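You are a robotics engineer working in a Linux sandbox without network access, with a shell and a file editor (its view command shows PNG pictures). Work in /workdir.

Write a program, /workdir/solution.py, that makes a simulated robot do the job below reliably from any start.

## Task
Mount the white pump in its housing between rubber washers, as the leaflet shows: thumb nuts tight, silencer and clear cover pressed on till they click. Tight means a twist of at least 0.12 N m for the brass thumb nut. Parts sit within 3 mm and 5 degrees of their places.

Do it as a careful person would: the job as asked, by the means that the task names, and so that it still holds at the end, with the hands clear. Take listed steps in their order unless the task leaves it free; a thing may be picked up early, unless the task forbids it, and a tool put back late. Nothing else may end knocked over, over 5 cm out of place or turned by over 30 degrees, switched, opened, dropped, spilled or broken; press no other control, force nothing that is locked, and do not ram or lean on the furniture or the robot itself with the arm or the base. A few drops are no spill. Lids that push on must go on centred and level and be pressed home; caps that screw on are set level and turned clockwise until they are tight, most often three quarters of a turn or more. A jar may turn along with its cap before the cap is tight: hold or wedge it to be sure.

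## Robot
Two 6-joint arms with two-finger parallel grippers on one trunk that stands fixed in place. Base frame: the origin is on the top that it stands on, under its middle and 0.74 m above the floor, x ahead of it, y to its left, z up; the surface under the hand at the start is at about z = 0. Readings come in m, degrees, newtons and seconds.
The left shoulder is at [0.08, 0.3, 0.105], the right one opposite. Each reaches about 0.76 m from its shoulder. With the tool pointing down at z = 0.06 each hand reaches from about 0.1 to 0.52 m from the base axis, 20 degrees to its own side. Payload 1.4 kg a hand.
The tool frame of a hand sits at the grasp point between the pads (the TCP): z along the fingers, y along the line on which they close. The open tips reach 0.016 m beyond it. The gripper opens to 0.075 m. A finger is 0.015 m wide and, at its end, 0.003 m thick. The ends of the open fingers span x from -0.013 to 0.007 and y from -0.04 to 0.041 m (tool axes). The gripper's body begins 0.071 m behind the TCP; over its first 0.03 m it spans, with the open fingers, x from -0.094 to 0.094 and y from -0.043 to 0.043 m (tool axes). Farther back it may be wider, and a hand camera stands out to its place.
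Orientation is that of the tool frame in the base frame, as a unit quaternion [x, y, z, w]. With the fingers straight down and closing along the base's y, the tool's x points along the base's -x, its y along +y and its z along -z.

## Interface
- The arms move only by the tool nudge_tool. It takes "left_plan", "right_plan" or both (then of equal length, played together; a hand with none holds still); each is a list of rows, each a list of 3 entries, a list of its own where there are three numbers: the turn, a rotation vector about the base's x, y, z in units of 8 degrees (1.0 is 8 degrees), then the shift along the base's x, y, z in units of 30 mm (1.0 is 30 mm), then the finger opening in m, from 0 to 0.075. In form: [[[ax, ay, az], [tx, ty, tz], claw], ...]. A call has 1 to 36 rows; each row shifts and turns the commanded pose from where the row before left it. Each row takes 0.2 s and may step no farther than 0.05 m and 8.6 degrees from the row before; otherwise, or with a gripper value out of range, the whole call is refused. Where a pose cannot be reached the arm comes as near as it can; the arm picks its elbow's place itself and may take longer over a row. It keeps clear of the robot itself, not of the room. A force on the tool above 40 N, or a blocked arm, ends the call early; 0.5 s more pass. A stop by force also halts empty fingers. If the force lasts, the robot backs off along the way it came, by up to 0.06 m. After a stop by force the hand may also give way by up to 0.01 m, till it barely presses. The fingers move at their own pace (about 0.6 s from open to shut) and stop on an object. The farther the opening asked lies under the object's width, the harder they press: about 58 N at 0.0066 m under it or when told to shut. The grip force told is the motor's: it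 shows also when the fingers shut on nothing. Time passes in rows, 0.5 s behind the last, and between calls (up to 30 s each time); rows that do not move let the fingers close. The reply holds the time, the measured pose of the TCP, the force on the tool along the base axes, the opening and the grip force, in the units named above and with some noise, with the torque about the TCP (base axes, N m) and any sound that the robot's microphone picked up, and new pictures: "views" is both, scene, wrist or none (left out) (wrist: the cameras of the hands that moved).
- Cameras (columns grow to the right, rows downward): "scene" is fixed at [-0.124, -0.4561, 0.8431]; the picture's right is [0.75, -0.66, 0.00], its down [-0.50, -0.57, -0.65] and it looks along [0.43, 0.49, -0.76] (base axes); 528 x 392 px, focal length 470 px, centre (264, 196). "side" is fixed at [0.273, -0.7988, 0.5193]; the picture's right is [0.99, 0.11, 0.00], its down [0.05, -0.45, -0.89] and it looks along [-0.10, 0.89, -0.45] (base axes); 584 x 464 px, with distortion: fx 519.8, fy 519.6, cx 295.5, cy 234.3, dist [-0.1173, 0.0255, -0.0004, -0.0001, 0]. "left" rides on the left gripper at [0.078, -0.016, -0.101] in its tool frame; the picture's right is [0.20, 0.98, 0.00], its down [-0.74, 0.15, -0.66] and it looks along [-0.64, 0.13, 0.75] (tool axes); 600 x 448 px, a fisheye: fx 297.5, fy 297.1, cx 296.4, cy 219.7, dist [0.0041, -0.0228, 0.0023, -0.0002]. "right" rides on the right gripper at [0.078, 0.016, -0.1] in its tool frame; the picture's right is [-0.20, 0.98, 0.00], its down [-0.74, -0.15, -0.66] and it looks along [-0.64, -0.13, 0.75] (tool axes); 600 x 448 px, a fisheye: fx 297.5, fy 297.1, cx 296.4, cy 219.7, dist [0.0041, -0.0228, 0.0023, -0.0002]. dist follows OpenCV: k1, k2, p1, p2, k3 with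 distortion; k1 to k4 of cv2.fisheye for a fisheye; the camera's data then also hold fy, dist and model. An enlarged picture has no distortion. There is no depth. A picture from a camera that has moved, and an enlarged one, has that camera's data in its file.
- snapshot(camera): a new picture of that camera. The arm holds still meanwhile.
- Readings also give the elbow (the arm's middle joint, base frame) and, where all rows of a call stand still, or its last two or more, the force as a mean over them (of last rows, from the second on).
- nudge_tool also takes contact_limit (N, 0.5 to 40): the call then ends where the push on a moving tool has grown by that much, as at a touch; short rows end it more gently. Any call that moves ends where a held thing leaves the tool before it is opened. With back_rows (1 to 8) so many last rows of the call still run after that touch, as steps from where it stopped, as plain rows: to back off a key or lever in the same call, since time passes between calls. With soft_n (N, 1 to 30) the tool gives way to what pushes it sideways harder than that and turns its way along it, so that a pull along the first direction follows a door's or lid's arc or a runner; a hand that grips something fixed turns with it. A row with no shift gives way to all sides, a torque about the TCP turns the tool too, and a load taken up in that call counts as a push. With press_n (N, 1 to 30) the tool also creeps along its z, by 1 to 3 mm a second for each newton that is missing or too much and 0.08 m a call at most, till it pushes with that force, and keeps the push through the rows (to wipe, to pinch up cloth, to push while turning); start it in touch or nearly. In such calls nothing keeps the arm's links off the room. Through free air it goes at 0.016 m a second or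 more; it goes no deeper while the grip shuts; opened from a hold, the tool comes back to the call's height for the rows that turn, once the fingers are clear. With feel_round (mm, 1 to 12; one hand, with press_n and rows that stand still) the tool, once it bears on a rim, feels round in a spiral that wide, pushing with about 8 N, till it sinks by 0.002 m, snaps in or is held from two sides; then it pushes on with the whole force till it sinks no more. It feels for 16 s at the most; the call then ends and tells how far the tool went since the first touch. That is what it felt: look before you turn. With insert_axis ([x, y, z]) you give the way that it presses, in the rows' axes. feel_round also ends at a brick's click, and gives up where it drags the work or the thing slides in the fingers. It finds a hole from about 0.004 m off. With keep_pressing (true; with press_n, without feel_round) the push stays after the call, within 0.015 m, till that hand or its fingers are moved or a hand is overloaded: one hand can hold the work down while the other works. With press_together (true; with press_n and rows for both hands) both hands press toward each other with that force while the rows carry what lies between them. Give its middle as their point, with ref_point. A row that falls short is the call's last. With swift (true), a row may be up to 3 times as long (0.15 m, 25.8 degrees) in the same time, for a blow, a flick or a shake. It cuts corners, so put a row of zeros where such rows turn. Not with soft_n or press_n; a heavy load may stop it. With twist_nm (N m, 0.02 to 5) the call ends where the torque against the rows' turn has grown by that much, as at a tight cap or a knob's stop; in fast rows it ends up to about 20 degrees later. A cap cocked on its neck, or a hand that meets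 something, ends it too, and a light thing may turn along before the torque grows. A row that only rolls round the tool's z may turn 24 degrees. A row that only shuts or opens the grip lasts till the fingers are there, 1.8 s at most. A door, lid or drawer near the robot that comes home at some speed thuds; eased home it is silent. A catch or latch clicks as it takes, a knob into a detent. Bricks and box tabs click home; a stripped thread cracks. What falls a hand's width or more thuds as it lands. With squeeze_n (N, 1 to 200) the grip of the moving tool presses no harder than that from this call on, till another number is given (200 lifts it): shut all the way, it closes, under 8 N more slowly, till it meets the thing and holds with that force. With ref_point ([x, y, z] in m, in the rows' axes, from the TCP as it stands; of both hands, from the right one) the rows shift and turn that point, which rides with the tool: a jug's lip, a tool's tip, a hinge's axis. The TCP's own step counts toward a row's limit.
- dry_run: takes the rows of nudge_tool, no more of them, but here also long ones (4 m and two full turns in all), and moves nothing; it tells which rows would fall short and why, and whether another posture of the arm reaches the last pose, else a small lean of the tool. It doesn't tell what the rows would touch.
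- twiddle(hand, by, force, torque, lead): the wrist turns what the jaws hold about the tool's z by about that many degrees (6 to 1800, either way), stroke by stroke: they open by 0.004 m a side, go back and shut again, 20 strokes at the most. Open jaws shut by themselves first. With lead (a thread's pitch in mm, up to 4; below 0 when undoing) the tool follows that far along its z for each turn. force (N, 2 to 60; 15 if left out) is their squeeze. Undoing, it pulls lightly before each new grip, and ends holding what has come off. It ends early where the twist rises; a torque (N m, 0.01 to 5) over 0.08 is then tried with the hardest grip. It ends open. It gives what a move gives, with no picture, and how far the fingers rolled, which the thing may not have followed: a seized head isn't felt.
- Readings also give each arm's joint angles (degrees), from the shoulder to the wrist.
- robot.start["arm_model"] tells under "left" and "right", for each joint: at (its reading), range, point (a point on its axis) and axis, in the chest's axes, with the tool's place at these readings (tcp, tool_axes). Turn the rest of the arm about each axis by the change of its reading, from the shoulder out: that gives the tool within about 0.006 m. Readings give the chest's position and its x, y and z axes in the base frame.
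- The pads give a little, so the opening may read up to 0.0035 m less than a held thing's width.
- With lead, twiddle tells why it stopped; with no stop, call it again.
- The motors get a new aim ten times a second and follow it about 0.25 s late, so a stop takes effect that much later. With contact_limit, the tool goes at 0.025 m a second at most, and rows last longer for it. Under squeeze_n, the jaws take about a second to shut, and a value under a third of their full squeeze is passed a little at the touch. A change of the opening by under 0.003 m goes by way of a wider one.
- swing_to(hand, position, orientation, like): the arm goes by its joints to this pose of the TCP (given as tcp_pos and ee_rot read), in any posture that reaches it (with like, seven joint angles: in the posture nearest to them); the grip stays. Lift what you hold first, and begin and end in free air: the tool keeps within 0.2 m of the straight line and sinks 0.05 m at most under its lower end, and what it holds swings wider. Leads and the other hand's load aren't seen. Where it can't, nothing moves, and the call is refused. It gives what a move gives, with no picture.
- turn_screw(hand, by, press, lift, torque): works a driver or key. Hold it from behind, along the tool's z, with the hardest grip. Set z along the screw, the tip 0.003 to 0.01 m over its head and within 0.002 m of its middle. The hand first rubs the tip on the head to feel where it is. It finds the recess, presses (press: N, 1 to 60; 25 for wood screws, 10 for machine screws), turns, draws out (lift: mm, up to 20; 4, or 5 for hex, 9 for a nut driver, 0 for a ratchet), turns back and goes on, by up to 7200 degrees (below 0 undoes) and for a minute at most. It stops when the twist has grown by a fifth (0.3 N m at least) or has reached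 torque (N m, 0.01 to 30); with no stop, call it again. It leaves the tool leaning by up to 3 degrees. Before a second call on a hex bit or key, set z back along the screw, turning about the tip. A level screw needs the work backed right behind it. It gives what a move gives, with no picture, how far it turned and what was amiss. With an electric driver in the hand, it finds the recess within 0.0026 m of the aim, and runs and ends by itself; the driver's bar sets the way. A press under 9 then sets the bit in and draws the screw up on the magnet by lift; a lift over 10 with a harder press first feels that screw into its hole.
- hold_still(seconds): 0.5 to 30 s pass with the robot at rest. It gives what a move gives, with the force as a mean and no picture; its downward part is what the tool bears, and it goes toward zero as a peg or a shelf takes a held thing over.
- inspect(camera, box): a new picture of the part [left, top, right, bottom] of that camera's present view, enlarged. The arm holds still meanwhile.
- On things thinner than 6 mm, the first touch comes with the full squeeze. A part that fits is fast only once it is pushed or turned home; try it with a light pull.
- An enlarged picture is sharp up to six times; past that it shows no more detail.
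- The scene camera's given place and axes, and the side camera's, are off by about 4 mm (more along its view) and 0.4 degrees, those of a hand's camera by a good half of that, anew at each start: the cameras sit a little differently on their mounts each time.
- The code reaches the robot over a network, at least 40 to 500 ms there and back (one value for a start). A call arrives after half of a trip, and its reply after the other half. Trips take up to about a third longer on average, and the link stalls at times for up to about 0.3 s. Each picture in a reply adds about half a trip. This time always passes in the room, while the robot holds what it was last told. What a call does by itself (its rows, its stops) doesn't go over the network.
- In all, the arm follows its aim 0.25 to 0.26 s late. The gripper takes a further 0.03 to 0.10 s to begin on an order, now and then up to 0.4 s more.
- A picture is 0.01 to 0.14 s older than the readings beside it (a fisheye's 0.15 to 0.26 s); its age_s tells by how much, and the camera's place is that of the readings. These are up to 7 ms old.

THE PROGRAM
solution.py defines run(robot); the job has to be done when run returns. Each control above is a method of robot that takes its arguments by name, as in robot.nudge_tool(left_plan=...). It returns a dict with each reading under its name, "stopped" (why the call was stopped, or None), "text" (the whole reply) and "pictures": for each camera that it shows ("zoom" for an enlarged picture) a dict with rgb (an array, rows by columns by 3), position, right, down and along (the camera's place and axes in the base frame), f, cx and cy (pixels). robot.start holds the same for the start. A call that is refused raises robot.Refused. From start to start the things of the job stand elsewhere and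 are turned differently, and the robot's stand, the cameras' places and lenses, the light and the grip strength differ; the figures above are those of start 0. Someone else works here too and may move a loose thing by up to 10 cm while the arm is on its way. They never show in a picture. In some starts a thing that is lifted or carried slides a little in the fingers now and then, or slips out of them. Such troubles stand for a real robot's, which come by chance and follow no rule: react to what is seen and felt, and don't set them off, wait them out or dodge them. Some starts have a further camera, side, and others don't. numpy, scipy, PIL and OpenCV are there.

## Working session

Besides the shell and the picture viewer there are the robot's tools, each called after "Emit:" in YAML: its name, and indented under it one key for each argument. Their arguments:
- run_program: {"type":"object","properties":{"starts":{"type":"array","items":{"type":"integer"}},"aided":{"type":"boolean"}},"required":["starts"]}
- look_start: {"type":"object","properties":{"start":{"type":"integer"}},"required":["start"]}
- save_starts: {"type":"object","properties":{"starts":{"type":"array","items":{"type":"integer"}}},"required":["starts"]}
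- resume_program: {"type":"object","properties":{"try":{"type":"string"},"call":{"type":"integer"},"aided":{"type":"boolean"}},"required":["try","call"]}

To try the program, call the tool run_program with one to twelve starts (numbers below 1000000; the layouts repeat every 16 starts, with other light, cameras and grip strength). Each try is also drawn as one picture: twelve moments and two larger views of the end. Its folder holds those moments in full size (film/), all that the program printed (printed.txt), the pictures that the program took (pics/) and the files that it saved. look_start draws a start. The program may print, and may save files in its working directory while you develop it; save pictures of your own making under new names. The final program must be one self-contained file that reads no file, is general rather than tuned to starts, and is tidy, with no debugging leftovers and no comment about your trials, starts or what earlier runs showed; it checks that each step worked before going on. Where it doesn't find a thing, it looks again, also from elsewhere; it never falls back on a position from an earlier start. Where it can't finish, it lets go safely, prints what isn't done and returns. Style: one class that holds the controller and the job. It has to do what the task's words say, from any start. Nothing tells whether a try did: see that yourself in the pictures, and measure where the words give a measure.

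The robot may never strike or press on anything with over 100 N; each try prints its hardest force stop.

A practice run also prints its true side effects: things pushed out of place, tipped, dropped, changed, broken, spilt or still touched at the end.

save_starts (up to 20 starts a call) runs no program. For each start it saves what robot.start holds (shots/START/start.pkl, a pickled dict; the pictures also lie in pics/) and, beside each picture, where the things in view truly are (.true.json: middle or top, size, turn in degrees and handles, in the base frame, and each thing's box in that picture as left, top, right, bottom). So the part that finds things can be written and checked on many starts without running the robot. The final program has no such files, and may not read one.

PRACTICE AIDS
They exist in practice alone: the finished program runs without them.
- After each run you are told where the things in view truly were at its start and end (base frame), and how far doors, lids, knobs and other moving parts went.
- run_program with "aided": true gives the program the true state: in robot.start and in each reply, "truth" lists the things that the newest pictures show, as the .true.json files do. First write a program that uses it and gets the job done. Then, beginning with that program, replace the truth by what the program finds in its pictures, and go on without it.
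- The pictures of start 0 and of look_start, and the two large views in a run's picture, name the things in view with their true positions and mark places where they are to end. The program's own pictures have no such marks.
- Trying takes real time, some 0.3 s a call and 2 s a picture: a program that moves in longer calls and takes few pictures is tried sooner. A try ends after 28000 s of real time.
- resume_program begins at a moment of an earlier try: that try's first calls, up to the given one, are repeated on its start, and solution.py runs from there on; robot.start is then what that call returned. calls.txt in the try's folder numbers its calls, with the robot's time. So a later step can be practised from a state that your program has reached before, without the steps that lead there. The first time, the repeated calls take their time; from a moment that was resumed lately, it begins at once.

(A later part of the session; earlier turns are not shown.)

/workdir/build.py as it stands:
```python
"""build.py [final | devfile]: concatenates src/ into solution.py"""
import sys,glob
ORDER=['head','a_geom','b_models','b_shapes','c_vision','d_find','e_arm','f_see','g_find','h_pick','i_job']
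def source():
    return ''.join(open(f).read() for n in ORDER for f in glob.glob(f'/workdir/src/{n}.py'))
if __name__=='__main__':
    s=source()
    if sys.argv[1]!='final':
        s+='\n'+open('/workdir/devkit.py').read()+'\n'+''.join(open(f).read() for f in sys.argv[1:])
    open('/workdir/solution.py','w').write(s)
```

View /workdir/runs/038_start112/film.png

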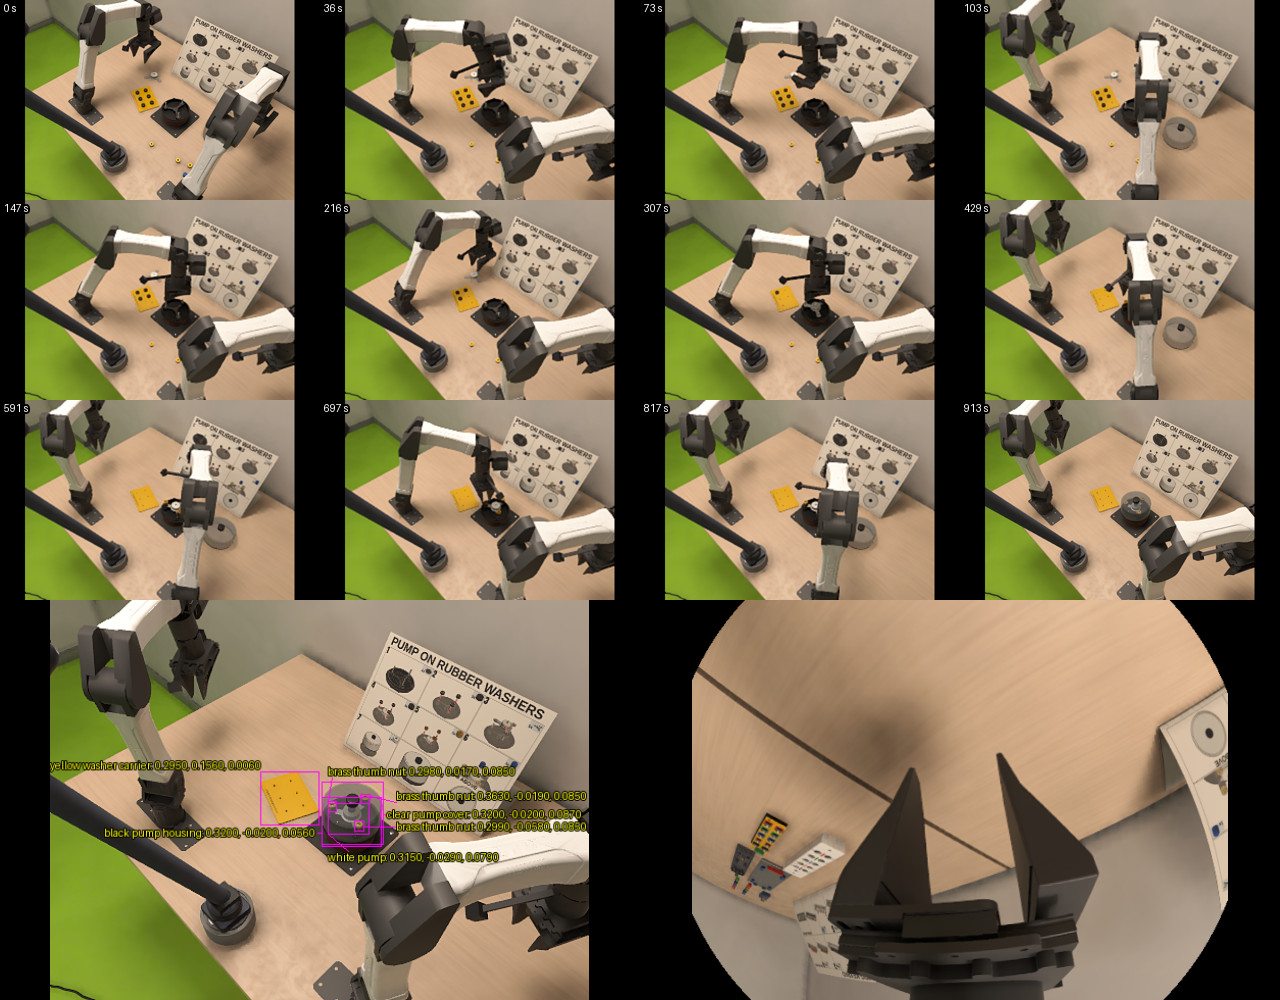

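```bash
cd /workdir && grep -n -B25 -A30 "slipped" runs/038_start112/log.txt | cut -c1-190 | head -90
```

```text
253-#259   nut_s 0.62/0.66 x3 warm 1.68 1.00 L40 at [308.1   9.7 118.8] moved [ 0.4 -0.2 -0.4]mm [-0.1  0.8  0. ]deg
254-#262 settle x3 [-0.3  0.2 -2.3]mm [-0.1  0.1  0. ]deg
255-#263 housing right 0.80/0.71 [ 0.3 -0.7 -0.3]mm [-0.1  0.  -0. ]deg 
256-#263   nut 0.63/0.66 warm 1.67 1.00 L38 at [307.2  10.3  96.1] moved [-0.   0.1  0. ]mm [ 0.  -0.1 -0. ]deg
257-#263   nut_s 0.64/0.66 x3 warm 1.66 1.00 L38 at [306.8  10.4  96.8] moved [-0.3  0.3  0.7]mm [ 0.5 -1.3  0. ]deg
258-#263 LINED x5 [-0.1 -0.1 -2.3]mm [-0.2  0.1 -0. ]deg
259-#264 SINK to 78.9: z 83.7 [0.3 0.4 4.5]mm [-0.1  0.   0. ]deg strain [-0.3 -0.4 -4.8] F [5.7, 6.2, 6.0] w 0.0166 
260-#268 housing right 0.78/0.78 [-0.1  0.5  0.1]mm [-0.  -0.1  0. ]deg 
261-#268   nut 0.71/1.00 warm 1.60 1.00 L53 at [307.2  10.6  90.6] moved [-0.1  0.3  3.4]mm [-0.  -0.2 -0. ]deg
262-#268 SEEN nut 5.4 []
263-#268 STATE == 12 mount a nut t=430 real=893
264-  #269 TEXT right hand would fall short: row 11, 12, 13, 14, 15, 17, 18, 19 (row 11: the arm would meet the robot's body; short by 0.016 m and 0.0 degrees; no cle
265-  #270 TEXT right hand would fall short: row 11, 12, 13, 14, 15, 17, 18, 19 (row 11: the arm would meet the robot's body; short by 0.031 m and 0.0 degrees; no cle
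266-  #271 TEXT right hand would fall short: row 19 (row 19: the arm would meet the robot's body; short by 0.003 m and 0.0 degrees; no clear posture reaches the last 
267-#271   foot swing -15 tilt 0 r 152 cost 10
268-  #272 TEXT right hand would fall short: row 11, 12, 13, 14, 15, 17, 18, 19 (row 11: the arm would meet the robot's body; short by 0.011 m and 0.0 degrees; no cle
269-#273 GRIP nut [ 191.8 -224.9    2.1]  right yaw 0 tilt 0 dry runs 5 
270-#275   nut_s 0.68/1.00 x3 warm 1.59 1.00 L57 at [ 190.9 -224.5    6.8] moved [-1.1  0.3 -1.3]mm [-0.8  1.1  0.1]deg
271-#276 settle x1 [1.1 1.3 0.5]mm [ 0.1 -0.2 -0.2]deg
272-#277   nut_s 0.63/1.00 x3 warm 1.61 1.00 L51 at [ 190.5 -224.7    6.7] moved [-0.4 -0.2 -0.1]mm [ 0.2  0.5 -0.1]deg
273-#279 settle x2 [ 0.8 -0.1 -0.1]mm [-0.2  0.2 -0.3]deg
274-#282   nut 0.59/0.67 warm 1.66 1.00 L33 at [ 191.6 -225.    32. ] moved [ 1.2 -0.1 -0.7]mm [ 0.1 -0.2 -0. ]deg
275-#282   nut_s 0.58/0.67 x3 warm 1.67 1.00 L33 at [ 191.8 -225.    31.8] moved [ 1.4 -0.2 -0.9]mm [ 0.2 -0.4 -0. ]deg
276-#282 HELD w 0.0162 [-0.9 -0.1 17.8]mm [-0.   1.5 -0.3]deg
277-  #283 nudge_tool stopped: stopped in row 8 (right hand): the held thing left the tool; the commanded pose is now the measured one
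278:mount a nut: the nut slipped out of the fingers
279-#288   nut_s 0.69/1.00 x3 warm 1.65 1.00 L56 at [ 192.6 -227.     9.5] moved [-1.5  1.1  3.5]mm [0.9 1.2 0. ]deg
280-#288   nut_s 0.69/1.00 x3 warm 1.64 1.00 L56 at [ 192.4 -226.7   10.1] moved 
281-#288   nut_s 0.70/1.00 x3 warm 1.64 1.00 L56 at [ 192.4 -226.8    9.9] moved 
282-#288   nut_s 0.66/1.00 x3 warm 1.65 1.00 L55 at [ 192.6 -227.1    9.4] moved 
283-#288   nut_s 0.67/1.00 x3 warm 1.64 1.00 L56 at [ 192.9 -227.4    8.8] moved 
284-#288   nut_s 0.67/1.00 x3 warm 1.65 1.00 L56 at [ 192.7 -227.1    9.3] moved 
285-#288   nut_s 0.68/1.00 x3 warm 1.65 1.00 L56 at [ 192.5 -226.8    9.9] moved 
286-#288   nut_s_91_-39 0.30/1.00 x3 warm 1.63 1.00 L59 at [ 192.1 -227.2    9. ] moved 
287-#288   nut_s_91_-21 0.25/1.00 x3 warm 1.63 1.00 L58 at [ 191.2 -226.6   10.8] moved 
288-#288   nut_s_90_42 0.31/1.00 x3 warm 1.64 0.98 L52 at [ 194.7 -225.4    7. ] moved 
289-#288 LOOK right [178.1 -92.1 161.2] 15 zooms 1 lacking {}
290-   FOUND sil[ 150 -236    3] cov[ 379 -224    2] nut[ 192 -227    4]
291-#290 GRIP nut [ 192.5 -226.9    3.5]  right yaw 74 tilt 0 dry runs 2 
292-#292   nut_s 0.66/1.00 x3 warm 1.67 1.00 L44 at [ 193.4 -228.7    6. ] moved [ 0.8 -1.8 -3.3]mm [-0.4  0.4  0. ]deg
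293-#292   nut_s 0.40/1.00 x3 warm 1.65 1.00 L48 at [ 192.3 -231.3   11.1] moved 
294-#292   nut_s 0.68/1.00 x3 warm 1.63 1.00 L44 at [ 193.  -229.4    7.1] moved 
295-#292   nut_s 0.65/1.00 x3 warm 1.67 1.00 L44 at [ 193.  -229.4    7.2] moved 
296-#292   nut_s 0.58/1.00 x3 warm 1.65 1.00 L43 at [ 192.7 -230.5    8.9] moved 
297-#292   nut_s 0.64/1.00 x3 warm 1.65 1.00 L44 at [ 193.2 -229.6    7.2] moved 
298-#292   nut_s 0.40/1.00 x3 warm 1.63 1.00 L48 at [ 192.1 -231.4   11.4] moved 
299-#292   nut_s_89_-117 0.24/1.00 x3 warm 1.59 1.00 L47 at [ 191.9 -232.1   11.2] moved 
300-#292   nut_s_89_-19 0.27/1.00 x3 warm 1.57 1.00 L48 at [ 189.6 -233.6   12.9] moved 
301-#292   nut_s_90_20 0.23/1.00 x3 warm 1.64 0.94 L44 at [ 193.5 -231.8   11.1] moved 
302-#295 settle x3 [-2.1 -0.8 -2. ]mm [-0.1  0.3  0.1]deg
303-#296   nut_s 0.63/1.00 x3 warm 1.71 1.00 L37 at [ 193.2 -228.3    6.2] moved [-0.2  0.4  0.3]mm [-0.3  0.2  0. ]deg
304-#298 settle x2 [-0.2  0.7  0.5]mm [ 0.1  0.1 -0.1]deg
305-#301   nut 0.66/0.72 warm 1.68 1.00 L31 at [ 193.8 -228.6   32. ] moved [-0.  -0.8  0.1]mm [-0.2 -0.4  0.1]deg
306-#301   nut_s 0.66/0.72 x3 warm 1.68 1.00 L31 at [ 193.8 -228.7   32.1] moved [-0.1 -0.9  0.1]mm [-0.2 -0.5  0.1]deg
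307-#301 HELD w 0.0169 [ 1.4 -0.2 18.9]mm [ 0.7  0.7 73.6]deg
308-#303 housing right 0.78/0.78 [-0.1  0.5  0.7]mm [-0.   0.  -0.2]deg 
```

```bash
cd /workdir && for d in runs/038_*; do echo $d $(grep -c -i -E "snap|click" $d/log.txt) $(grep -c -i "thud" $d/log.txt) $(grep -c -i "crack" $d/log.txt) $(grep -c "torque" $d/log.txt); done; grep -i -E "snap|click|thud|torque" runs/038_start112/log.txt | cut -c1-220 | head -30
```

```text
runs/038_start110 4 0 0 6
runs/038_start111 4 0 0 6
runs/038_start112 4 0 0 6
runs/038_start113 4 0 0 6
runs/038_start114 4 0 0 6
runs/038_start115 4 0 0 6
runs/038_start116 4 0 0 6
runs/038_start117 4 0 0 6
runs/038_start124 4 0 0 6
runs/038_start125 4 0 0 6
runs/038_start126 4 0 0 6
runs/038_start140 4 0 0 6
  #355 nudge_tool stopped: stopped in row 11 (right hand): the torque grew by the amount asked; the commanded pose is now the measured one
#356 stroke row 11 TORQUE tip [0.3 0.2 5. ] lean 0.7 yaw -56
  #358 nudge_tool stopped: stopped in row 3 (right hand): the torque grew by the amount asked; the commanded pose is now the measured one
#359 stroke row 3  TORQUE tip [ 0.  -2.   5.1] lean 0.4 yaw 129
  #403 nudge_tool stopped: stopped in row 11 (left hand): the torque grew by the amount asked; the commanded pose is now the measured one
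#404 stroke row 11 TORQUE tip [2.7 1.7 6.6] lean 0.1 yaw -150
  #407 nudge_tool stopped: stopped in row 3 (left hand): the torque grew by the amount asked; the commanded pose is now the measured one
#408 stroke row 3  TORQUE tip [-0.1 -0.5  4.2] lean 0.3 yaw 59
  #447 nudge_tool stopped: stopped in row 11 (right hand): the torque grew by the amount asked; the commanded pose is now the measured one
#448 stroke row 11 TORQUE tip [-0.4  0.9  3.7] lean 0.7 yaw -55
  #451 nudge_tool stopped: stopped in row 3 (right hand): the torque grew by the amount asked; the commanded pose is now the measured one
#452 stroke row 3  TORQUE tip [-0.1 -2.2  4.2] lean 0.3 yaw 151
  #496 TEXT heard: snap
#496 SINK to 81.8: z 85.1 [0.8 0.9 0.1]mm [ 0.1 -0.2 -0.1]deg strain [-0.7 -0.9 -3.3] F [6.3, 3.6, 7.3] w 0.0151 CLICK
  #516 TEXT heard: snap
#516 SINK to 47.5: z 51.3 [-0.3  0.4 -0.2]mm [ 0.4 -0.2 -0. ]deg strain [ 0.6  0.5 -7.9] F [2.2, 1.8, 3.7] w 0.0266 CLICK
```

```bash
cd /workdir && python build.py final && wc -l solution.py && awk 'length>120' solution.py; python - <<'E'
import ast,re,collections
s=open('/workdir/solution.py').read()
t=ast.parse(s)
defs=[]
for n in ast.walk(t):
    if isinstance(n,(ast.FunctionDef,ast.ClassDef)): defs.append(n.name)
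for n in t.body:
    if isinstance(n,ast.Assign):
        for x in ast.walk(n.targets[0]):
            if isinstance(x,ast.Name): defs.append(x.id)
    if isinstance(n,(ast.Import,ast.ImportFrom)):
        defs+= [a.asname or a.name for a in n.names]
print('unused:',[d for d in defs if len(re.findall(r'\b'+d+r'\b',s))<2])
# unused locals / args
for f in ast.walk(t):
    if isinstance(f,ast.FunctionDef):
        st=set();ld=set()
        for n in ast.walk(f):
            if isinstance(n,ast.Name): (ld if isinstance(n.ctx,ast.Load) else st).add(n.id)
        args={a.arg for a in f.args.args}
        u=(st|args)-ld-{'_'}
        if u: print(f.name,u)
attrs=collections.Counter(n.attr for n in ast.walk(t) if isinstance(n,ast.Attribute) and isinstance(n.ctx,ast.Load))
print('attrs never read:',{n.attr for n in ast.walk(t) if isinstance(n,ast.Attribute) and isinstance(n.ctx,ast.Store)}-set(attrs))
kw={k.arg for n in ast.walk(t) if isinstance(n,ast.Call) and getattr(n.func,'id','')=='SimpleNamespace' for k in n.keywords}
print('fields never read:',kw-set(attrs))
print(re.findall(r'.*(?:open\(|truth|pickle|imwrite|imread|start \d|trial|debug).*',s))
E
cp solution.py final_candidate.py; md5sum solution.py
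```

```text
1463 solution.py
unused: ['__init__']
finger_outline {'eye'}
attrs never read: set()
fields never read: set()
['    """Gradient across the outline at spots (samples x trials), and how surely that is an edge along the outline."""']
c86e619bfad7b8cb00e57a8b382759c1  solution.py
```

```bash
cd /workdir && sed -i 's/(samples x trials)/(samples x shifts)/' src/c_vision.py && python build.py final && python -c "import ast;ast.parse(open('solution.py').read())" && awk 'length>120' solution.py; cp solution.py final_candidate.py; md5sum solution.py
```

```text
237b758fb7657dde50a4728cbc5d6d93  solution.py
```

Emit:
run_program:
  starts: [200,201,202,203,204,205,206,207,208,209,210,211]

```text
start 200: the program ran to its end; ended at 881 s after 454 calls; force stops 0; side effects: none; picture: runs/039_start200/film.png
truly, at the start (base frame, m): thick rubber washer middle [0.178, 0.128, 0.01], turned -89.0 degrees; thick rubber washer middle [0.179, 0.086, 0.01], turned -89.0 degrees; thick rubber washer middle [0.18, 0.044, 0.01], turned -89.0 degrees; thick rubber washer middle [0.22, 0.129, 0.01], turned -89.0 degrees; thick rubber washer middle [0.221, 0.087, 0.01], turned -89.0 degrees; thick rubber washer middle [0.222, 0.045, 0.01], turned -89.0 degrees; white pump middle [0.383, 0.031, 0.012], turned -89.0 degrees; brass thumb nut middle [0.321, -0.31, 0.006], turned -97.0 degrees; brass thumb nut middle [0.158, -0.266, 0.006], turned -114.0 degrees; brass thumb nut middle [0.19, -0.38, 0.006], turned -128.0 degrees; blue silencer middle [0.384, -0.428, 0.008], turned -102.0 degrees; clear pump cover middle [0.42, -0.296, 0.036], turned -97.0 degrees; black pump housing middle [0.32, -0.12, 0.056], turned -90.0 degrees; leaflet middle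 [0.614, -0.12, 0.133], turned -90.0 degrees; yellow washer carrier middle [0.2, 0.086, 0.006], turned -89.0 degrees
truly, at the end (base frame, m): thick rubber washer middle [0.3, -0.157, 0.075], turned -124.0 degrees; thick rubber washer middle [0.363, -0.119, 0.075], turned -127.0 degrees; thick rubber washer middle [0.299, -0.083, 0.063], turned -116.0 degrees; thick rubber washer middle [0.299, -0.083, 0.075], turned -68.0 degrees; thick rubber washer middle [0.3, -0.157, 0.063], turned -126.0 degrees; thick rubber washer middle [0.364, -0.119, 0.063], turned -122.0 degrees; white pump middle [0.331, -0.12, 0.079], turned -89.0 degrees; brass thumb nut middle [0.363, -0.119, 0.085], turned -24.0 degrees; brass thumb nut middle [0.298, -0.083, 0.085], turned -103.0 degrees; brass thumb nut middle [0.299, -0.158, 0.085], turned -79.0 degrees; blue silencer middle [0.321, -0.12, 0.093], turned -44.0 degrees; clear pump cover middle [0.32, -0.12, 0.087], turned -62.0 degrees; black pump housing middle [0.32, -0.12, 0.056], turned -89.0 degrees; yellow washer carrier middle [0.199, 0.084, 0.006], turned -90.0 degrees
The pump is mounted.

start 201: the program ran to its end; ended at 864 s after 509 calls; force stops 0; side effects: none; picture: runs/039_start201/film.png
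truly, at the start (base frame, m): thick rubber washer middle [0.143, 0.171, 0.01], turned -55.0 degrees; thick rubber washer middle [0.167, 0.137, 0.01], turned -55.0 degrees; thick rubber washer middle [0.174, 0.094, 0.01], turned 109.0 degrees; thick rubber washer middle [0.177, 0.195, 0.01], turned -55.0 degrees; thick rubber washer middle [0.201, 0.161, 0.01], turned -55.0 degrees; thick rubber washer middle [0.226, 0.127, 0.01], turned -55.0 degrees; white pump middle [0.421, 0.196, 0.012], turned -51.0 degrees; brass thumb nut middle [0.188, -0.05, 0.006], turned -37.0 degrees; brass thumb nut middle [0.262, -0.147, 0.006], turned -62.0 degrees; brass thumb nut middle [0.191, -0.218, 0.006], turned 159.0 degrees; blue silencer middle [0.388, -0.372, 0.008], turned -57.0 degrees; clear pump cover middle [0.377, -0.25, 0.036], turned -108.0 degrees; yellow washer carrier middle [0.184, 0.149, 0.006], turned -55.0 degrees; black pump housing middle [0.32, -0.02, 0.056], turned -90.0 degrees; leaflet middle [0.614, -0.02, 0.133], turned -90.0 degrees
truly, at the end (base frame, m): thick rubber washer middle [0.3, -0.057, 0.075], turned 38.0 degrees; thick rubber washer middle [0.363, -0.019, 0.075], turned -73.0 degrees; thick rubber washer middle [0.298, 0.017, 0.063], turned 119.0 degrees; thick rubber washer middle [0.298, 0.017, 0.075], turned -73.0 degrees; thick rubber washer middle [0.3, -0.057, 0.063], turned 39.0 degrees; thick rubber washer middle [0.363, -0.019, 0.063], turned -51.0 degrees; white pump middle [0.331, -0.019, 0.079], turned -89.0 degrees; brass thumb nut middle [0.363, -0.019, 0.085], turned -105.0 degrees; brass thumb nut middle [0.298, 0.017, 0.085], turned -56.0 degrees; brass thumb nut middle [0.299, -0.058, 0.085], turned 163.0 degrees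; blue silencer middle [0.321, -0.019, 0.093], turned 5.0 degrees; clear pump cover middle [0.32, -0.02, 0.087], turned -69.0 degrees; yellow washer carrier middle [0.184, 0.15, 0.006], turned -55.0 degrees; black pump housing middle [0.32, -0.02, 0.056], turned -89.0 degrees
The pump is mounted.

start 202: the program ran to its end; ended at 948 s after 510 calls; force stops 0; side effects: none; picture: runs/039_start202/film.png
truly, at the start (base frame, m): thick rubber washer middle [0.179, 0.212, 0.01], turned -31.0 degrees; thick rubber washer middle [0.192, 0.155, 0.01], turned -90.0 degrees; thick rubber washer middle [0.192, 0.113, 0.01], turned -90.0 degrees; thick rubber washer middle [0.234, 0.198, 0.01], turned -90.0 degrees; thick rubber washer middle [0.234, 0.156, 0.01], turned -90.0 degrees; thick rubber washer middle [0.234, 0.114, 0.01], turned -90.0 degrees; white pump middle [0.41, 0.164, 0.012], turned -46.0 degrees; brass thumb nut middle [0.167, -0.03, 0.006], turned -55.0 degrees; brass thumb nut middle [0.269, -0.128, 0.006], turned -109.0 degrees; brass thumb nut middle [0.147, -0.155, 0.006], turned -126.0 degrees; blue silencer middle [0.224, -0.296, 0.008], turned -89.0 degrees; clear pump cover middle [0.384, -0.202, 0.036], turned -84.0 degrees; yellow washer carrier middle [0.213, 0.155, 0.006], turned -90.0 degrees; leaflet middle [0.608, -0.101, 0.133], turned -86.0 degrees; black pump housing middle [0.32, -0.02, 0.056], turned -90.0 degrees
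truly, at the end (base frame, m): thick rubber washer middle [0.3, -0.057, 0.075], turned 22.0 degrees; thick rubber washer middle [0.363, -0.019, 0.075], turned -25.0 degrees; thick rubber washer middle [0.299, 0.017, 0.063], turned -85.0 degrees; thick rubber washer middle [0.298, 0.017, 0.075], turned -108.0 degrees; thick rubber washer middle [0.3, -0.057, 0.063], turned -25.0 degrees; thick rubber washer middle [0.363, -0.019, 0.063], turned -113.0 degrees; white pump middle [0.315, -0.029, 0.079], turned 151.0 degrees; brass thumb nut middle [0.298, 0.017, 0.085], turned -66.0 degrees; brass thumb nut middle [0.363, -0.019, 0.085], turned -58.0 degrees; brass thumb nut middle [0.299, -0.058, 0.085], turned -174.0 degrees; blue silencer middle [0.32, -0.019, 0.093], turned -12.0 degrees; clear pump cover middle [0.32, -0.02, 0.087], turned -53.0 degrees; yellow washer carrier middle [0.212, 0.155, 0.006], turned -90.0 degrees; black pump housing middle [0.32, -0.02, 0.056], turned -89.0 degrees; leaflet middle [0.608, -0.101, 0.133], turned -86.0 degrees
mount a pump: the pump slipped out of the fingers
The pump is mounted.

start 203: the program ran to its end; ended at 796 s after 460 calls; force stops 0; side effects: none; picture: runs/039_start203/film.png
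truly, at the start (base frame, m): thick rubber washer middle [0.18, 0.236, 0.01], turned -94.0 degrees; thick rubber washer middle [0.177, 0.194, 0.01], turned -94.0 degrees; thick rubber washer middle [0.174, 0.152, 0.01], turned -94.0 degrees; thick rubber washer middle [0.222, 0.233, 0.01], turned -94.0 degrees; thick rubber washer middle [0.219, 0.191, 0.01], turned -94.0 degrees; thick rubber washer middle [0.216, 0.149, 0.01], turned -94.0 degrees; white pump middle [0.369, 0.322, 0.012], turned -60.0 degrees; brass thumb nut middle [0.173, -0.095, 0.006], turned -120.0 degrees; brass thumb nut middle [0.192, -0.151, 0.006], turned -77.0 degrees; brass thumb nut middle [0.309, -0.215, 0.006], turned 138.0 degrees; blue silencer middle [0.265, -0.174, 0.008], turned -119.0 degrees; clear pump cover middle [0.433, -0.225, 0.036], turned -92.0 degrees; yellow washer carrier middle [0.198, 0.192, 0.006], turned -94.0 degrees; black pump housing middle [0.32, 0.03, 0.056], turned -90.0 degrees; leaflet middle [0.614, 0.03, 0.133], turned -90.0 degrees
truly, at the end (base frame, m): thick rubber washer middle [0.299, -0.007, 0.075], turned -149.0 degrees; thick rubber washer middle [0.362, 0.03, 0.075], turned -47.0 degrees; thick rubber washer middle [0.298, 0.067, 0.063], turned -87.0 degrees; thick rubber washer middle [0.298, 0.066, 0.075], turned -136.0 degrees; thick rubber washer middle [0.299, -0.007, 0.063], turned -115.0 degrees; thick rubber washer middle [0.363, 0.031, 0.063], turned -91.0 degrees; white pump middle [0.331, 0.031, 0.079], turned -89.0 degrees; brass thumb nut middle [0.363, 0.031, 0.085], turned -100.0 degrees; brass thumb nut middle [0.298, 0.067, 0.085], turned -146.0 degrees; brass thumb nut middle [0.299, -0.007, 0.085], turned 81.0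 degrees; blue silencer middle [0.32, 0.03, 0.093], turned -99.0 degrees; clear pump cover middle [0.32, 0.03, 0.087], turned -52.0 degrees; yellow washer carrier middle [0.197, 0.193, 0.006], turned -94.0 degrees; black pump housing middle [0.32, 0.03, 0.056], turned -89.0 degrees
The pump is mounted.

start 204: the program ran to its end; ended at 890 s after 508 calls; force stops 0; side effects: none; picture: runs/039_start204/film.png
truly, at the start (base frame, m): thick rubber washer middle [0.253, 0.101, 0.01], turned -114.0 degrees; thick rubber washer middle [0.236, 0.063, 0.01], turned -114.0 degrees; thick rubber washer middle [0.219, 0.025, 0.01], turned -114.0 degrees; thick rubber washer middle [0.292, 0.084, 0.01], turned -114.0 degrees; thick rubber washer middle [0.274, 0.046, 0.01], turned -114.0 degrees; thick rubber washer middle [0.257, 0.008, 0.01], turned -114.0 degrees; white pump middle [0.413, 0.024, 0.012], turned -65.0 degrees; brass thumb nut middle [0.287, -0.229, 0.006], turned -69.0 degrees; brass thumb nut middle [0.2, -0.215, 0.006], turned -120.0 degrees; brass thumb nut middle [0.266, -0.289, 0.006], turned -128.0 degrees; blue silencer middle [0.127, -0.377, 0.008], turned -126.0 degrees; clear pump cover middle [0.41, -0.298, 0.036], turned -149.0 degrees; black pump housing middle [0.32, -0.12, 0.056], turned -90.0 degrees; yellow washer carrier middle [0.255, 0.055, 0.006], turned -114.0 degrees; leaflet middle [0.615, -0.051, 0.133], turned -90.0 degrees
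truly, at the end (base frame, m): thick rubber washer middle [0.299, -0.158, 0.075], turned -149.0 degrees; thick rubber washer middle [0.363, -0.12, 0.075], turned -148.0 degrees; thick rubber washer middle [0.299, -0.158, 0.063], turned -148.0 degrees; thick rubber washer middle [0.298, -0.083, 0.075], turned -135.0 degrees; thick rubber washer middle [0.298, -0.083, 0.063], turned -130.0 degrees; thick rubber washer middle [0.362, -0.12, 0.063], turned -136.0 degrees; white pump middle [0.33, -0.12, 0.079], turned -90.0 degrees; brass thumb nut middle [0.363, -0.12, 0.085], turned 18.0 degrees; brass thumb nut middle [0.298, -0.083, 0.085], turned -102.0 degrees; brass thumb nut middle [0.298, -0.157, 0.085], turned -126.0 degrees; blue silencer middle [0.319, -0.121, 0.093], turned 157.0 degrees; clear pump cover middle [0.32, -0.12, 0.087], turned -115.0 degrees; black pump housing middle [0.32, -0.12, 0.056], turned -90.0 degrees; yellow washer carrier middle [0.257, 0.052, 0.006], turned -115.0 degrees
The pump is mounted.

start 205: the program ran to its end; ended at 857 s after 465 calls; force stops 0; side effects: none; picture: runs/039_start205/film.png
truly, at the start (base frame, m): thick rubber washer middle [0.148, 0.006, 0.01], turned 66.0 degrees; thick rubber washer middle [0.129, -0.057, 0.01], turned -103.0 degrees; thick rubber washer middle [0.128, -0.103, 0.01], turned 2.0 degrees; thick rubber washer middle [0.199, -0.025, 0.01], turned -104.0 degrees; thick rubber washer middle [0.189, -0.066, 0.01], turned -104.0 degrees; thick rubber washer middle [0.179, -0.106, 0.01], turned -104.0 degrees; white pump middle [0.395, -0.018, 0.012], turned -48.0 degrees; brass thumb nut middle [0.203, -0.329, 0.006], turned -113.0 degrees; brass thumb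 nut middle [0.195, -0.447, 0.006], turned -128.0 degrees; brass thumb nut middle [0.201, -0.515, 0.006], turned 75.0 degrees; blue silencer middle [0.114, -0.421, 0.008], turned 51.0 degrees; clear pump cover middle [0.372, -0.5, 0.036], turned 84.0 degrees; black pump housing middle [0.32, -0.22, 0.056], turned -90.0 degrees; leaflet middle [0.618, -0.279, 0.133], turned -89.0 degrees; yellow washer carrier middle [0.169, -0.061, 0.006], turned -104.0 degrees
truly, at the end (base frame, m): thick rubber washer middle [0.3, -0.258, 0.075], turned 2.0 degrees; thick rubber washer middle [0.298, -0.183, 0.075], turned -122.0 degrees; thick rubber washer middle [0.3, -0.258, 0.063], turned -25.0 degrees; thick rubber washer middle [0.363, -0.219, 0.075], turned -147.0 degrees; thick rubber washer middle [0.298, -0.184, 0.063], turned -135.0 degrees; thick rubber washer middle [0.363, -0.22, 0.063], turned -144.0 degrees; white pump middle [0.331, -0.219, 0.079], turned -89.0 degrees; brass thumb nut middle [0.363, -0.219, 0.085], turned -101.0 degrees; brass thumb nut middle [0.298, -0.183, 0.085], turned -88.0 degrees; brass thumb nut middle [0.299, -0.258, 0.085], turned 90.0 degrees; blue silencer middle [0.321, -0.22, 0.093], turned 67.0 degrees; clear pump cover middle [0.32, -0.22, 0.087], turned 131.0 degrees; black pump housing middle [0.32, -0.22, 0.056], turned -89.0 degrees; leaflet middle [0.618, -0.279, 0.133], turned -89.0 degrees; yellow washer carrier middle [0.17, -0.062, 0.006], turned -104.0 degrees
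mount a pump: the pump is not where it was
The pump is mounted.

start 206: the program ran to its end; ended at 773 s after 515 calls; force stops 0; side effects: none; picture: runs/039_start206/film.png
truly, at the start (base frame, m): thick rubber washer middle [0.181, 0.198, 0.01], turned -99.0 degrees; thick rubber washer middle [0.214, 0.146, 0.01], turned -62.0 degrees; thick rubber washer middle [0.234, 0.109, 0.01], turned -62.0 degrees; thick rubber washer middle [0.231, 0.203, 0.01], turned -62.0 degrees; thick rubber washer middle [0.251, 0.166, 0.01], turned -62.0 degrees; thick rubber washer middle [0.271, 0.129, 0.01], turned -62.0 degrees; white pump middle [0.538, 0.185, 0.012], turned -70.0 degrees; brass thumb nut middle [0.193, -0.104, 0.006], turned 175.0 degrees; brass thumb nut middle [0.165, -0.153, 0.006], turned -115.0 degrees; brass thumb nut middle [0.244, -0.193, 0.006], turned -64.0 degrees; blue silencer middle [0.146, -0.262, 0.008], turned 10.0 degrees; clear pump cover middle [0.382, -0.257, 0.036], turned -82.0 degrees; yellow washer carrier middle [0.233, 0.156, 0.006], turned -62.0 degrees; leaflet middle [0.6, -0.099, 0.133], turned -90.0 degrees; black pump housing middle [0.32, -0.02, 0.056], turned -90.0 degrees
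truly, at the end (base frame, m): thick rubber washer middle [0.3, -0.057, 0.075], turned 144.0 degrees; thick rubber washer middle [0.3, -0.057, 0.063], turned -159.0 degrees; thick rubber washer middle [0.363, -0.019, 0.063], turned -86.0 degrees; thick rubber washer middle [0.298, 0.016, 0.075], turned -73.0 degrees; thick rubber washer middle [0.363, -0.019, 0.075], turned 36.0 degrees; thick rubber washer middle [0.298, 0.016, 0.063], turned -85.0 degrees; white pump middle [0.315, -0.029, 0.079], turned 151.0 degrees; brass thumb nut middle [0.363, -0.019, 0.085], turned 154.0 degrees; brass thumb nut middle [0.299, -0.058, 0.085], turned -156.0 degrees; brass thumb nut middle [0.298, 0.017, 0.085], turned -59.0 degrees; blue silencer middle [0.32, -0.019, 0.093], turned -11.0 degrees; clear pump cover middle [0.32, -0.02, 0.087], turned -43.0 degrees; yellow washer carrier middle [0.232, 0.157, 0.006], turned -63.0 degrees; black pump housing middle [0.32, -0.02, 0.056], turned -89.0 degrees
The pump is mounted.

start 207: the program ran to its end; ended at 751 s after 482 calls; force stops 0; side effects: none; picture: runs/039_start207/film.png
truly, at the start (base frame, m): thick rubber washer middle [0.189, 0.143, 0.01], turned -84.0 degrees; thick rubber washer middle [0.194, 0.102, 0.01], turned -84.0 degrees; thick rubber washer middle [0.199, 0.06, 0.01], turned -84.0 degrees; thick rubber washer middle [0.231, 0.148, 0.01], turned -84.0 degrees; thick rubber washer middle [0.236, 0.107, 0.01], turned -84.0 degrees; thick rubber washer middle [0.24, 0.065, 0.01], turned -84.0 degrees; white pump middle [0.345, 0.054, 0.012], turned -69.0 degrees; brass thumb nut middle [0.165, -0.103, 0.006], turned 139.0 degrees; brass thumb nut middle [0.25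, -0.254, 0.006], turned -119.0 degrees; brass thumb nut middle [0.244, -0.327, 0.006], turned -99.0 degrees; blue silencer middle [0.251, -0.436, 0.008], turned -56.0 degrees; clear pump cover middle [0.386, -0.31, 0.036], turned 109.0 degrees; black pump housing middle [0.32, -0.12, 0.056], turned -90.0 degrees; leaflet middle [0.614, -0.12, 0.133], turned -90.0 degrees; yellow washer carrier middle [0.215, 0.104, 0.006], turned -84.0 degrees
truly, at the end (base frame, m): thick rubber washer middle [0.299, -0.157, 0.075], turned -45.0 degrees; thick rubber washer middle [0.363, -0.12, 0.075], turned -155.0 degrees; thick rubber washer middle [0.298, -0.084, 0.063], turned -111.0 degrees; thick rubber washer middle [0.297, -0.084, 0.075], turned -23.0 degrees; thick rubber washer middle [0.299, -0.158, 0.063], turned -124.0 degrees; thick rubber washer middle [0.362, -0.12, 0.063], turned -115.0 degrees; white pump middle [0.33, -0.12, 0.079], turned -89.0 degrees; brass thumb nut middle [0.298, -0.083, 0.085], turned 84.0 degrees; brass thumb nut middle [0.363, -0.119, 0.085], turned -129.0 degrees; brass thumb nut middle [0.299, -0.158, 0.085], turned -47.0 degrees; blue silencer middle [0.32, -0.121, 0.093], turned 11.0 degrees; clear pump cover middle [0.32, -0.12, 0.087], turned 144.0 degrees; black pump housing middle [0.32, -0.12, 0.056], turned -89.0 degrees; yellow washer carrier middle [0.212, 0.104, 0.006], turned -84.0 degrees
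The pump is mounted.

start 208: the program ran to its end; ended at 772 s after 492 calls; force stops 0; side effects: none; picture: runs/039_start208/film.png
truly, at the start (base frame, m): thick rubber washer middle [0.292, 0.201, 0.01], turned -112.0 degrees; thick rubber washer middle [0.276, 0.162, 0.01], turned -112.0 degrees; thick rubber washer middle [0.26, 0.123, 0.01], turned -112.0 degrees; thick rubber washer middle [0.331, 0.185, 0.01], turned -112.0 degrees; thick rubber washer middle [0.314, 0.146, 0.01], turned -112.0 degrees; thick rubber washer middle [0.298, 0.107, 0.01], turned -112.0 degrees; white pump middle [0.443, 0.236, 0.012], turned -65.0 degrees; brass thumb nut middle [0.148, -0.051, 0.006], turned -119.0 degrees; brass thumb nut middle [0.189, -0.22, 0.006], turned -72.0 degrees; brass thumb nut middle [0.172, -0.174, 0.006], turned -70.0 degrees; blue silencer middle [0.148, -0.232, 0.008], turned -144.0 degrees; clear pump cover middle [0.377, -0.216, 0.036], turned 46.0 degrees; yellow washer carrier middle [0.295, 0.154, 0.006], turned -112.0 degrees; black pump housing middle [0.32, -0.02, 0.056], turned -90.0 degrees; leaflet middle [0.614, -0.02, 0.133], turned -90.0 degrees
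truly, at the end (base frame, m): thick rubber washer middle [0.3, -0.057, 0.075], turned -140.0 degrees; thick rubber washer middle [0.363, -0.019, 0.075], turned -123.0 degrees; thick rubber washer middle [0.298, 0.016, 0.063], turned -120.0 degrees; thick rubber washer middle [0.298, 0.016, 0.075], turned -138.0 degrees; thick rubber washer middle [0.299, -0.057, 0.063], turned -30.0 degrees; thick rubber washer middle [0.363, -0.019, 0.063], turned -127.0 degrees; white pump middle [0.315, -0.029, 0.079], turned 151.0 degrees; brass thumb nut middle [0.363, -0.019, 0.085], turned -168.0 degrees; brass thumb nut middle [0.299, -0.057, 0.085], turned -57.0 degrees; brass thumb nut middle [0.298, 0.017, 0.085], turned -101.0 degrees; blue silencer middle [0.32, -0.02, 0.093], turned -178.0 degrees; clear pump cover middle [0.32, -0.02, 0.087], turned 77.0 degrees; yellow washer carrier middle [0.293, 0.154, 0.006], turned -112.0 degrees; black pump housing middle [0.32, -0.02, 0.056], turned -89.0 degrees
The pump is mounted.

start 209: the program ran to its end; ended at 775 s after 479 calls; force stops 0; side effects: none; picture: runs/039_start209/film.png
truly, at the start (base frame, m): thick rubber washer middle [0.182, 0.235, 0.01], turned -58.0 degrees; thick rubber washer middle [0.204, 0.199, 0.01], turned -58.0 degrees; thick rubber washer middle [0.226, 0.164, 0.01], turned -58.0 degrees; thick rubber washer middle [0.218, 0.257, 0.01], turned -58.0 degrees; thick rubber washer middle [0.24, 0.221, 0.01], turned -58.0 degrees; thick rubber washer middle [0.262, 0.186, 0.01], turned -58.0 degrees; white pump middle [0.389, 0.264, 0.012], turned -53.0 degrees; brass thumb nut middle [0.17, -0.119, 0.006], turned -58.0 degrees; brass thumb nut middle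 [0.327, -0.136, 0.006], turned -69.0 degrees; brass thumb nut middle [0.242, -0.185, 0.006], turned -53.0 degrees; blue silencer middle [0.124, -0.181, 0.008], turned 158.0 degrees; clear pump cover middle [0.355, -0.24, 0.036], turned 96.0 degrees; yellow washer carrier middle [0.222, 0.21, 0.006], turned -58.0 degrees; black pump housing middle [0.32, -0.02, 0.056], turned -90.0 degrees; leaflet middle [0.617, -0.037, 0.133], turned -90.0 degrees
truly, at the end (base frame, m): thick rubber washer middle [0.298, 0.017, 0.075], turned -106.0 degrees; thick rubber washer middle [0.299, -0.058, 0.063], turned -168.0 degrees; thick rubber washer middle [0.363, -0.019, 0.063], turned 40.0 degrees; thick rubber washer middle [0.3, -0.057, 0.075], turned -22.0 degrees; thick rubber washer middle [0.363, -0.019, 0.075], turned 28.0 degrees; thick rubber washer middle [0.298, 0.017, 0.063], turned -71.0 degrees; white pump middle [0.316, -0.029, 0.079], turned 151.0 degrees; brass thumb nut middle [0.298, 0.017, 0.085], turned -72.0 degrees; brass thumb nut middle [0.363, -0.019, 0.085], turned 168.0 degrees; brass thumb nut middle [0.299, -0.058, 0.085], turned -106.0 degrees; blue silencer middle [0.321, -0.02, 0.093], turned 99.0 degrees; clear pump cover middle [0.32, -0.02, 0.087], turned 130.0 degrees; yellow washer carrier middle [0.22, 0.213, 0.006], turned -57.0 degrees; black pump housing middle [0.32, -0.02, 0.056], turned -89.0 degrees
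The pump is mounted.

start 210: the program ran to its end; ended at 843 s after 462 calls; force stops 0; side effects: none; picture: runs/039_start210/film.png
truly, at the start (base frame, m): thick rubber washer middle [0.28, 0.191, 0.01], turned -82.0 degrees; thick rubber washer middle [0.286, 0.149, 0.01], turned -82.0 degrees; thick rubber washer middle [0.292, 0.108, 0.01], turned -82.0 degrees; thick rubber washer middle [0.336, 0.206, 0.01], turned -82.0 degrees; thick rubber washer middle [0.327, 0.155, 0.01], turned -82.0 degrees; thick rubber washer middle [0.333, 0.114, 0.01], turned -82.0 degrees; white pump middle [0.442, 0.198, 0.012], turned -84.0 degrees; brass thumb nut middle [0.371, -0.15, 0.006], turned -106.0 degrees; brass thumb nut middle [0.197, -0.107, 0.006], turned -55.0 degrees; brass thumb nut middle [0.223, -0.203, 0.006], turned 146.0 degrees; blue silencer middle [0.183, -0.252, 0.008], turned -96.0 degrees; clear pump cover middle [0.414, -0.275, 0.036], turned -112.0 degrees; yellow washer carrier middle [0.307, 0.152, 0.006], turned -82.0 degrees; black pump housing middle [0.32, -0.02, 0.056], turned -90.0 degrees; leaflet middle [0.614, -0.02, 0.133], turned -90.0 degrees
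truly, at the end (base frame, m): thick rubber washer middle [0.298, 0.016, 0.075], turned -127.0 degrees; thick rubber washer middle [0.3, -0.058, 0.063], turned 166.0 degrees; thick rubber washer middle [0.363, -0.019, 0.063], turned -52.0 degrees; thick rubber washer middle [0.3, -0.057, 0.075], turned 164.0 degrees; thick rubber washer middle [0.362, -0.019, 0.075], turned 171.0 degrees; thick rubber washer middle [0.298, 0.017, 0.063], turned -96.0 degrees; white pump middle [0.331, -0.02, 0.079], turned -89.0 degrees; brass thumb nut middle [0.363, -0.019, 0.085], turned -129.0 degrees; brass thumb nut middle [0.298, 0.017, 0.085], turned -118.0 degrees; brass thumb nut middle [0.299, -0.058, 0.085], turned 113.0 degrees; blue silencer middle [0.32, -0.02, 0.093], turned -40.0 degrees; clear pump cover middle [0.32, -0.02, 0.087], turned -68.0 degrees; yellow washer carrier middle [0.306, 0.153, 0.006], turned -82.0 degrees; black pump housing middle [0.32, -0.02, 0.056], turned -89.0 degrees
The pump is mounted.

start 211: the program ran to its end; ended at 835 s after 493 calls; force stops 0; side effects: none; picture: runs/039_start211/film.png
truly, at the start (base frame, m): thick rubber washer middle [0.228, 0.25, 0.01], turned -110.0 degrees; thick rubber washer middle [0.213, 0.21, 0.01], turned -110.0 degrees; thick rubber washer middle [0.198, 0.171, 0.01], turned -110.0 degrees; thick rubber washer middle [0.267, 0.235, 0.01], turned -110.0 degrees; thick rubber washer middle [0.252, 0.196, 0.01], turned -110.0 degrees; thick rubber washer middle [0.238, 0.156, 0.01], turned -110.0 degrees; white pump middle [0.414, 0.151, 0.012], turned 159.0 degrees; brass thumb nut middle [0.276, -0.169, 0.006], turned -106.0 degrees; brass thumb nut middle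 [0.119, -0.171, 0.006], turned -55.0 degrees; brass thumb nut middle [0.195, -0.22, 0.006], turned -107.0 degrees; blue silencer middle [0.144, -0.337, 0.008], turned -113.0 degrees; clear pump cover middle [0.435, -0.214, 0.036], turned -89.0 degrees; yellow washer carrier middle [0.233, 0.203, 0.006], turned -110.0 degrees; black pump housing middle [0.32, -0.02, 0.056], turned -90.0 degrees; leaflet middle [0.619, -0.041, 0.133], turned -90.0 degrees
truly, at the end (base frame, m): thick rubber washer middle [0.3, -0.057, 0.075], turned -45.0 degrees; thick rubber washer middle [0.362, -0.019, 0.075], turned 129.0 degrees; thick rubber washer middle [0.299, -0.057, 0.063], turned -32.0 degrees; thick rubber washer middle [0.298, 0.017, 0.075], turned -139.0 degrees; thick rubber washer middle [0.298, 0.016, 0.063], turned -129.0 degrees; thick rubber washer middle [0.363, -0.02, 0.063], turned -115.0 degrees; white pump middle [0.315, -0.011, 0.079], turned 31.0 degrees; brass thumb nut middle [0.363, -0.019, 0.085], turned 136.0 degrees; brass thumb nut middle [0.299, -0.058, 0.085], turned -66.0 degrees; brass thumb nut middle [0.298, 0.017, 0.085], turned -176.0 degrees; blue silencer middle [0.32, -0.02, 0.093], turned -89.0 degrees; clear pump cover middle [0.32, -0.02, 0.087], turned -56.0 degrees; yellow washer carrier middle [0.231, 0.204, 0.006], turned -110.0 degrees; black pump housing middle [0.32, -0.02, 0.056], turned -89.0 degrees
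The pump is mounted.
```

```bash
cd /workdir && md5sum solution.py final_candidate.py runs/039_start200/solution.py; head -5 runs/039_start202/calls.txt | cut -c1-250; for d in runs/039_*; do echo $d snaps $(grep -c -i -E "snap\b|click" $d/calls.txt) thud $(grep -c -i thud $d/calls.txt) crack $(grep -c -i crack $d/calls.txt) torque $(grep -c "torque grew" $d/calls.txt) left $(grep -c "left the tool" $d/calls.txt); done
```

```text
237b758fb7657dde50a4728cbc5d6d93  solution.py
237b758fb7657dde50a4728cbc5d6d93  final_candidate.py
237b758fb7657dde50a4728cbc5d6d93  runs/039_start200/solution.py
1 0.3 s inspect
2 0.8 s inspect
3 5.8 s nudge_tool
4 10.0 s nudge_tool
5 11.4 s nudge_tool
runs/039_start200 snaps 0 thud 0 crack 0 torque 0 left 0
runs/039_start201 snaps 0 thud 0 crack 0 torque 0 left 0
runs/039_start202 snaps 0 thud 0 crack 0 torque 0 left 0
runs/039_start203 snaps 0 thud 0 crack 0 torque 0 left 0
runs/039_start204 snaps 0 thud 0 crack 0 torque 0 left 0
runs/039_start205 snaps 0 thud 0 crack 0 torque 0 left 0
runs/039_start206 snaps 0 thud 0 crack 0 torque 0 left 0
runs/039_start207 snaps 0 thud 0 crack 0 torque 0 left 0
runs/039_start208 snaps 0 thud 0 crack 0 torque 0 left 0
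runs/039_start209 snaps 0 thud 0 crack 0 torque 0 left 0
runs/039_start210 snaps 0 thud 0 crack 0 torque 0 left 0
runs/039_start211 snaps 0 thud 0 crack 0 torque 0 left 0
```

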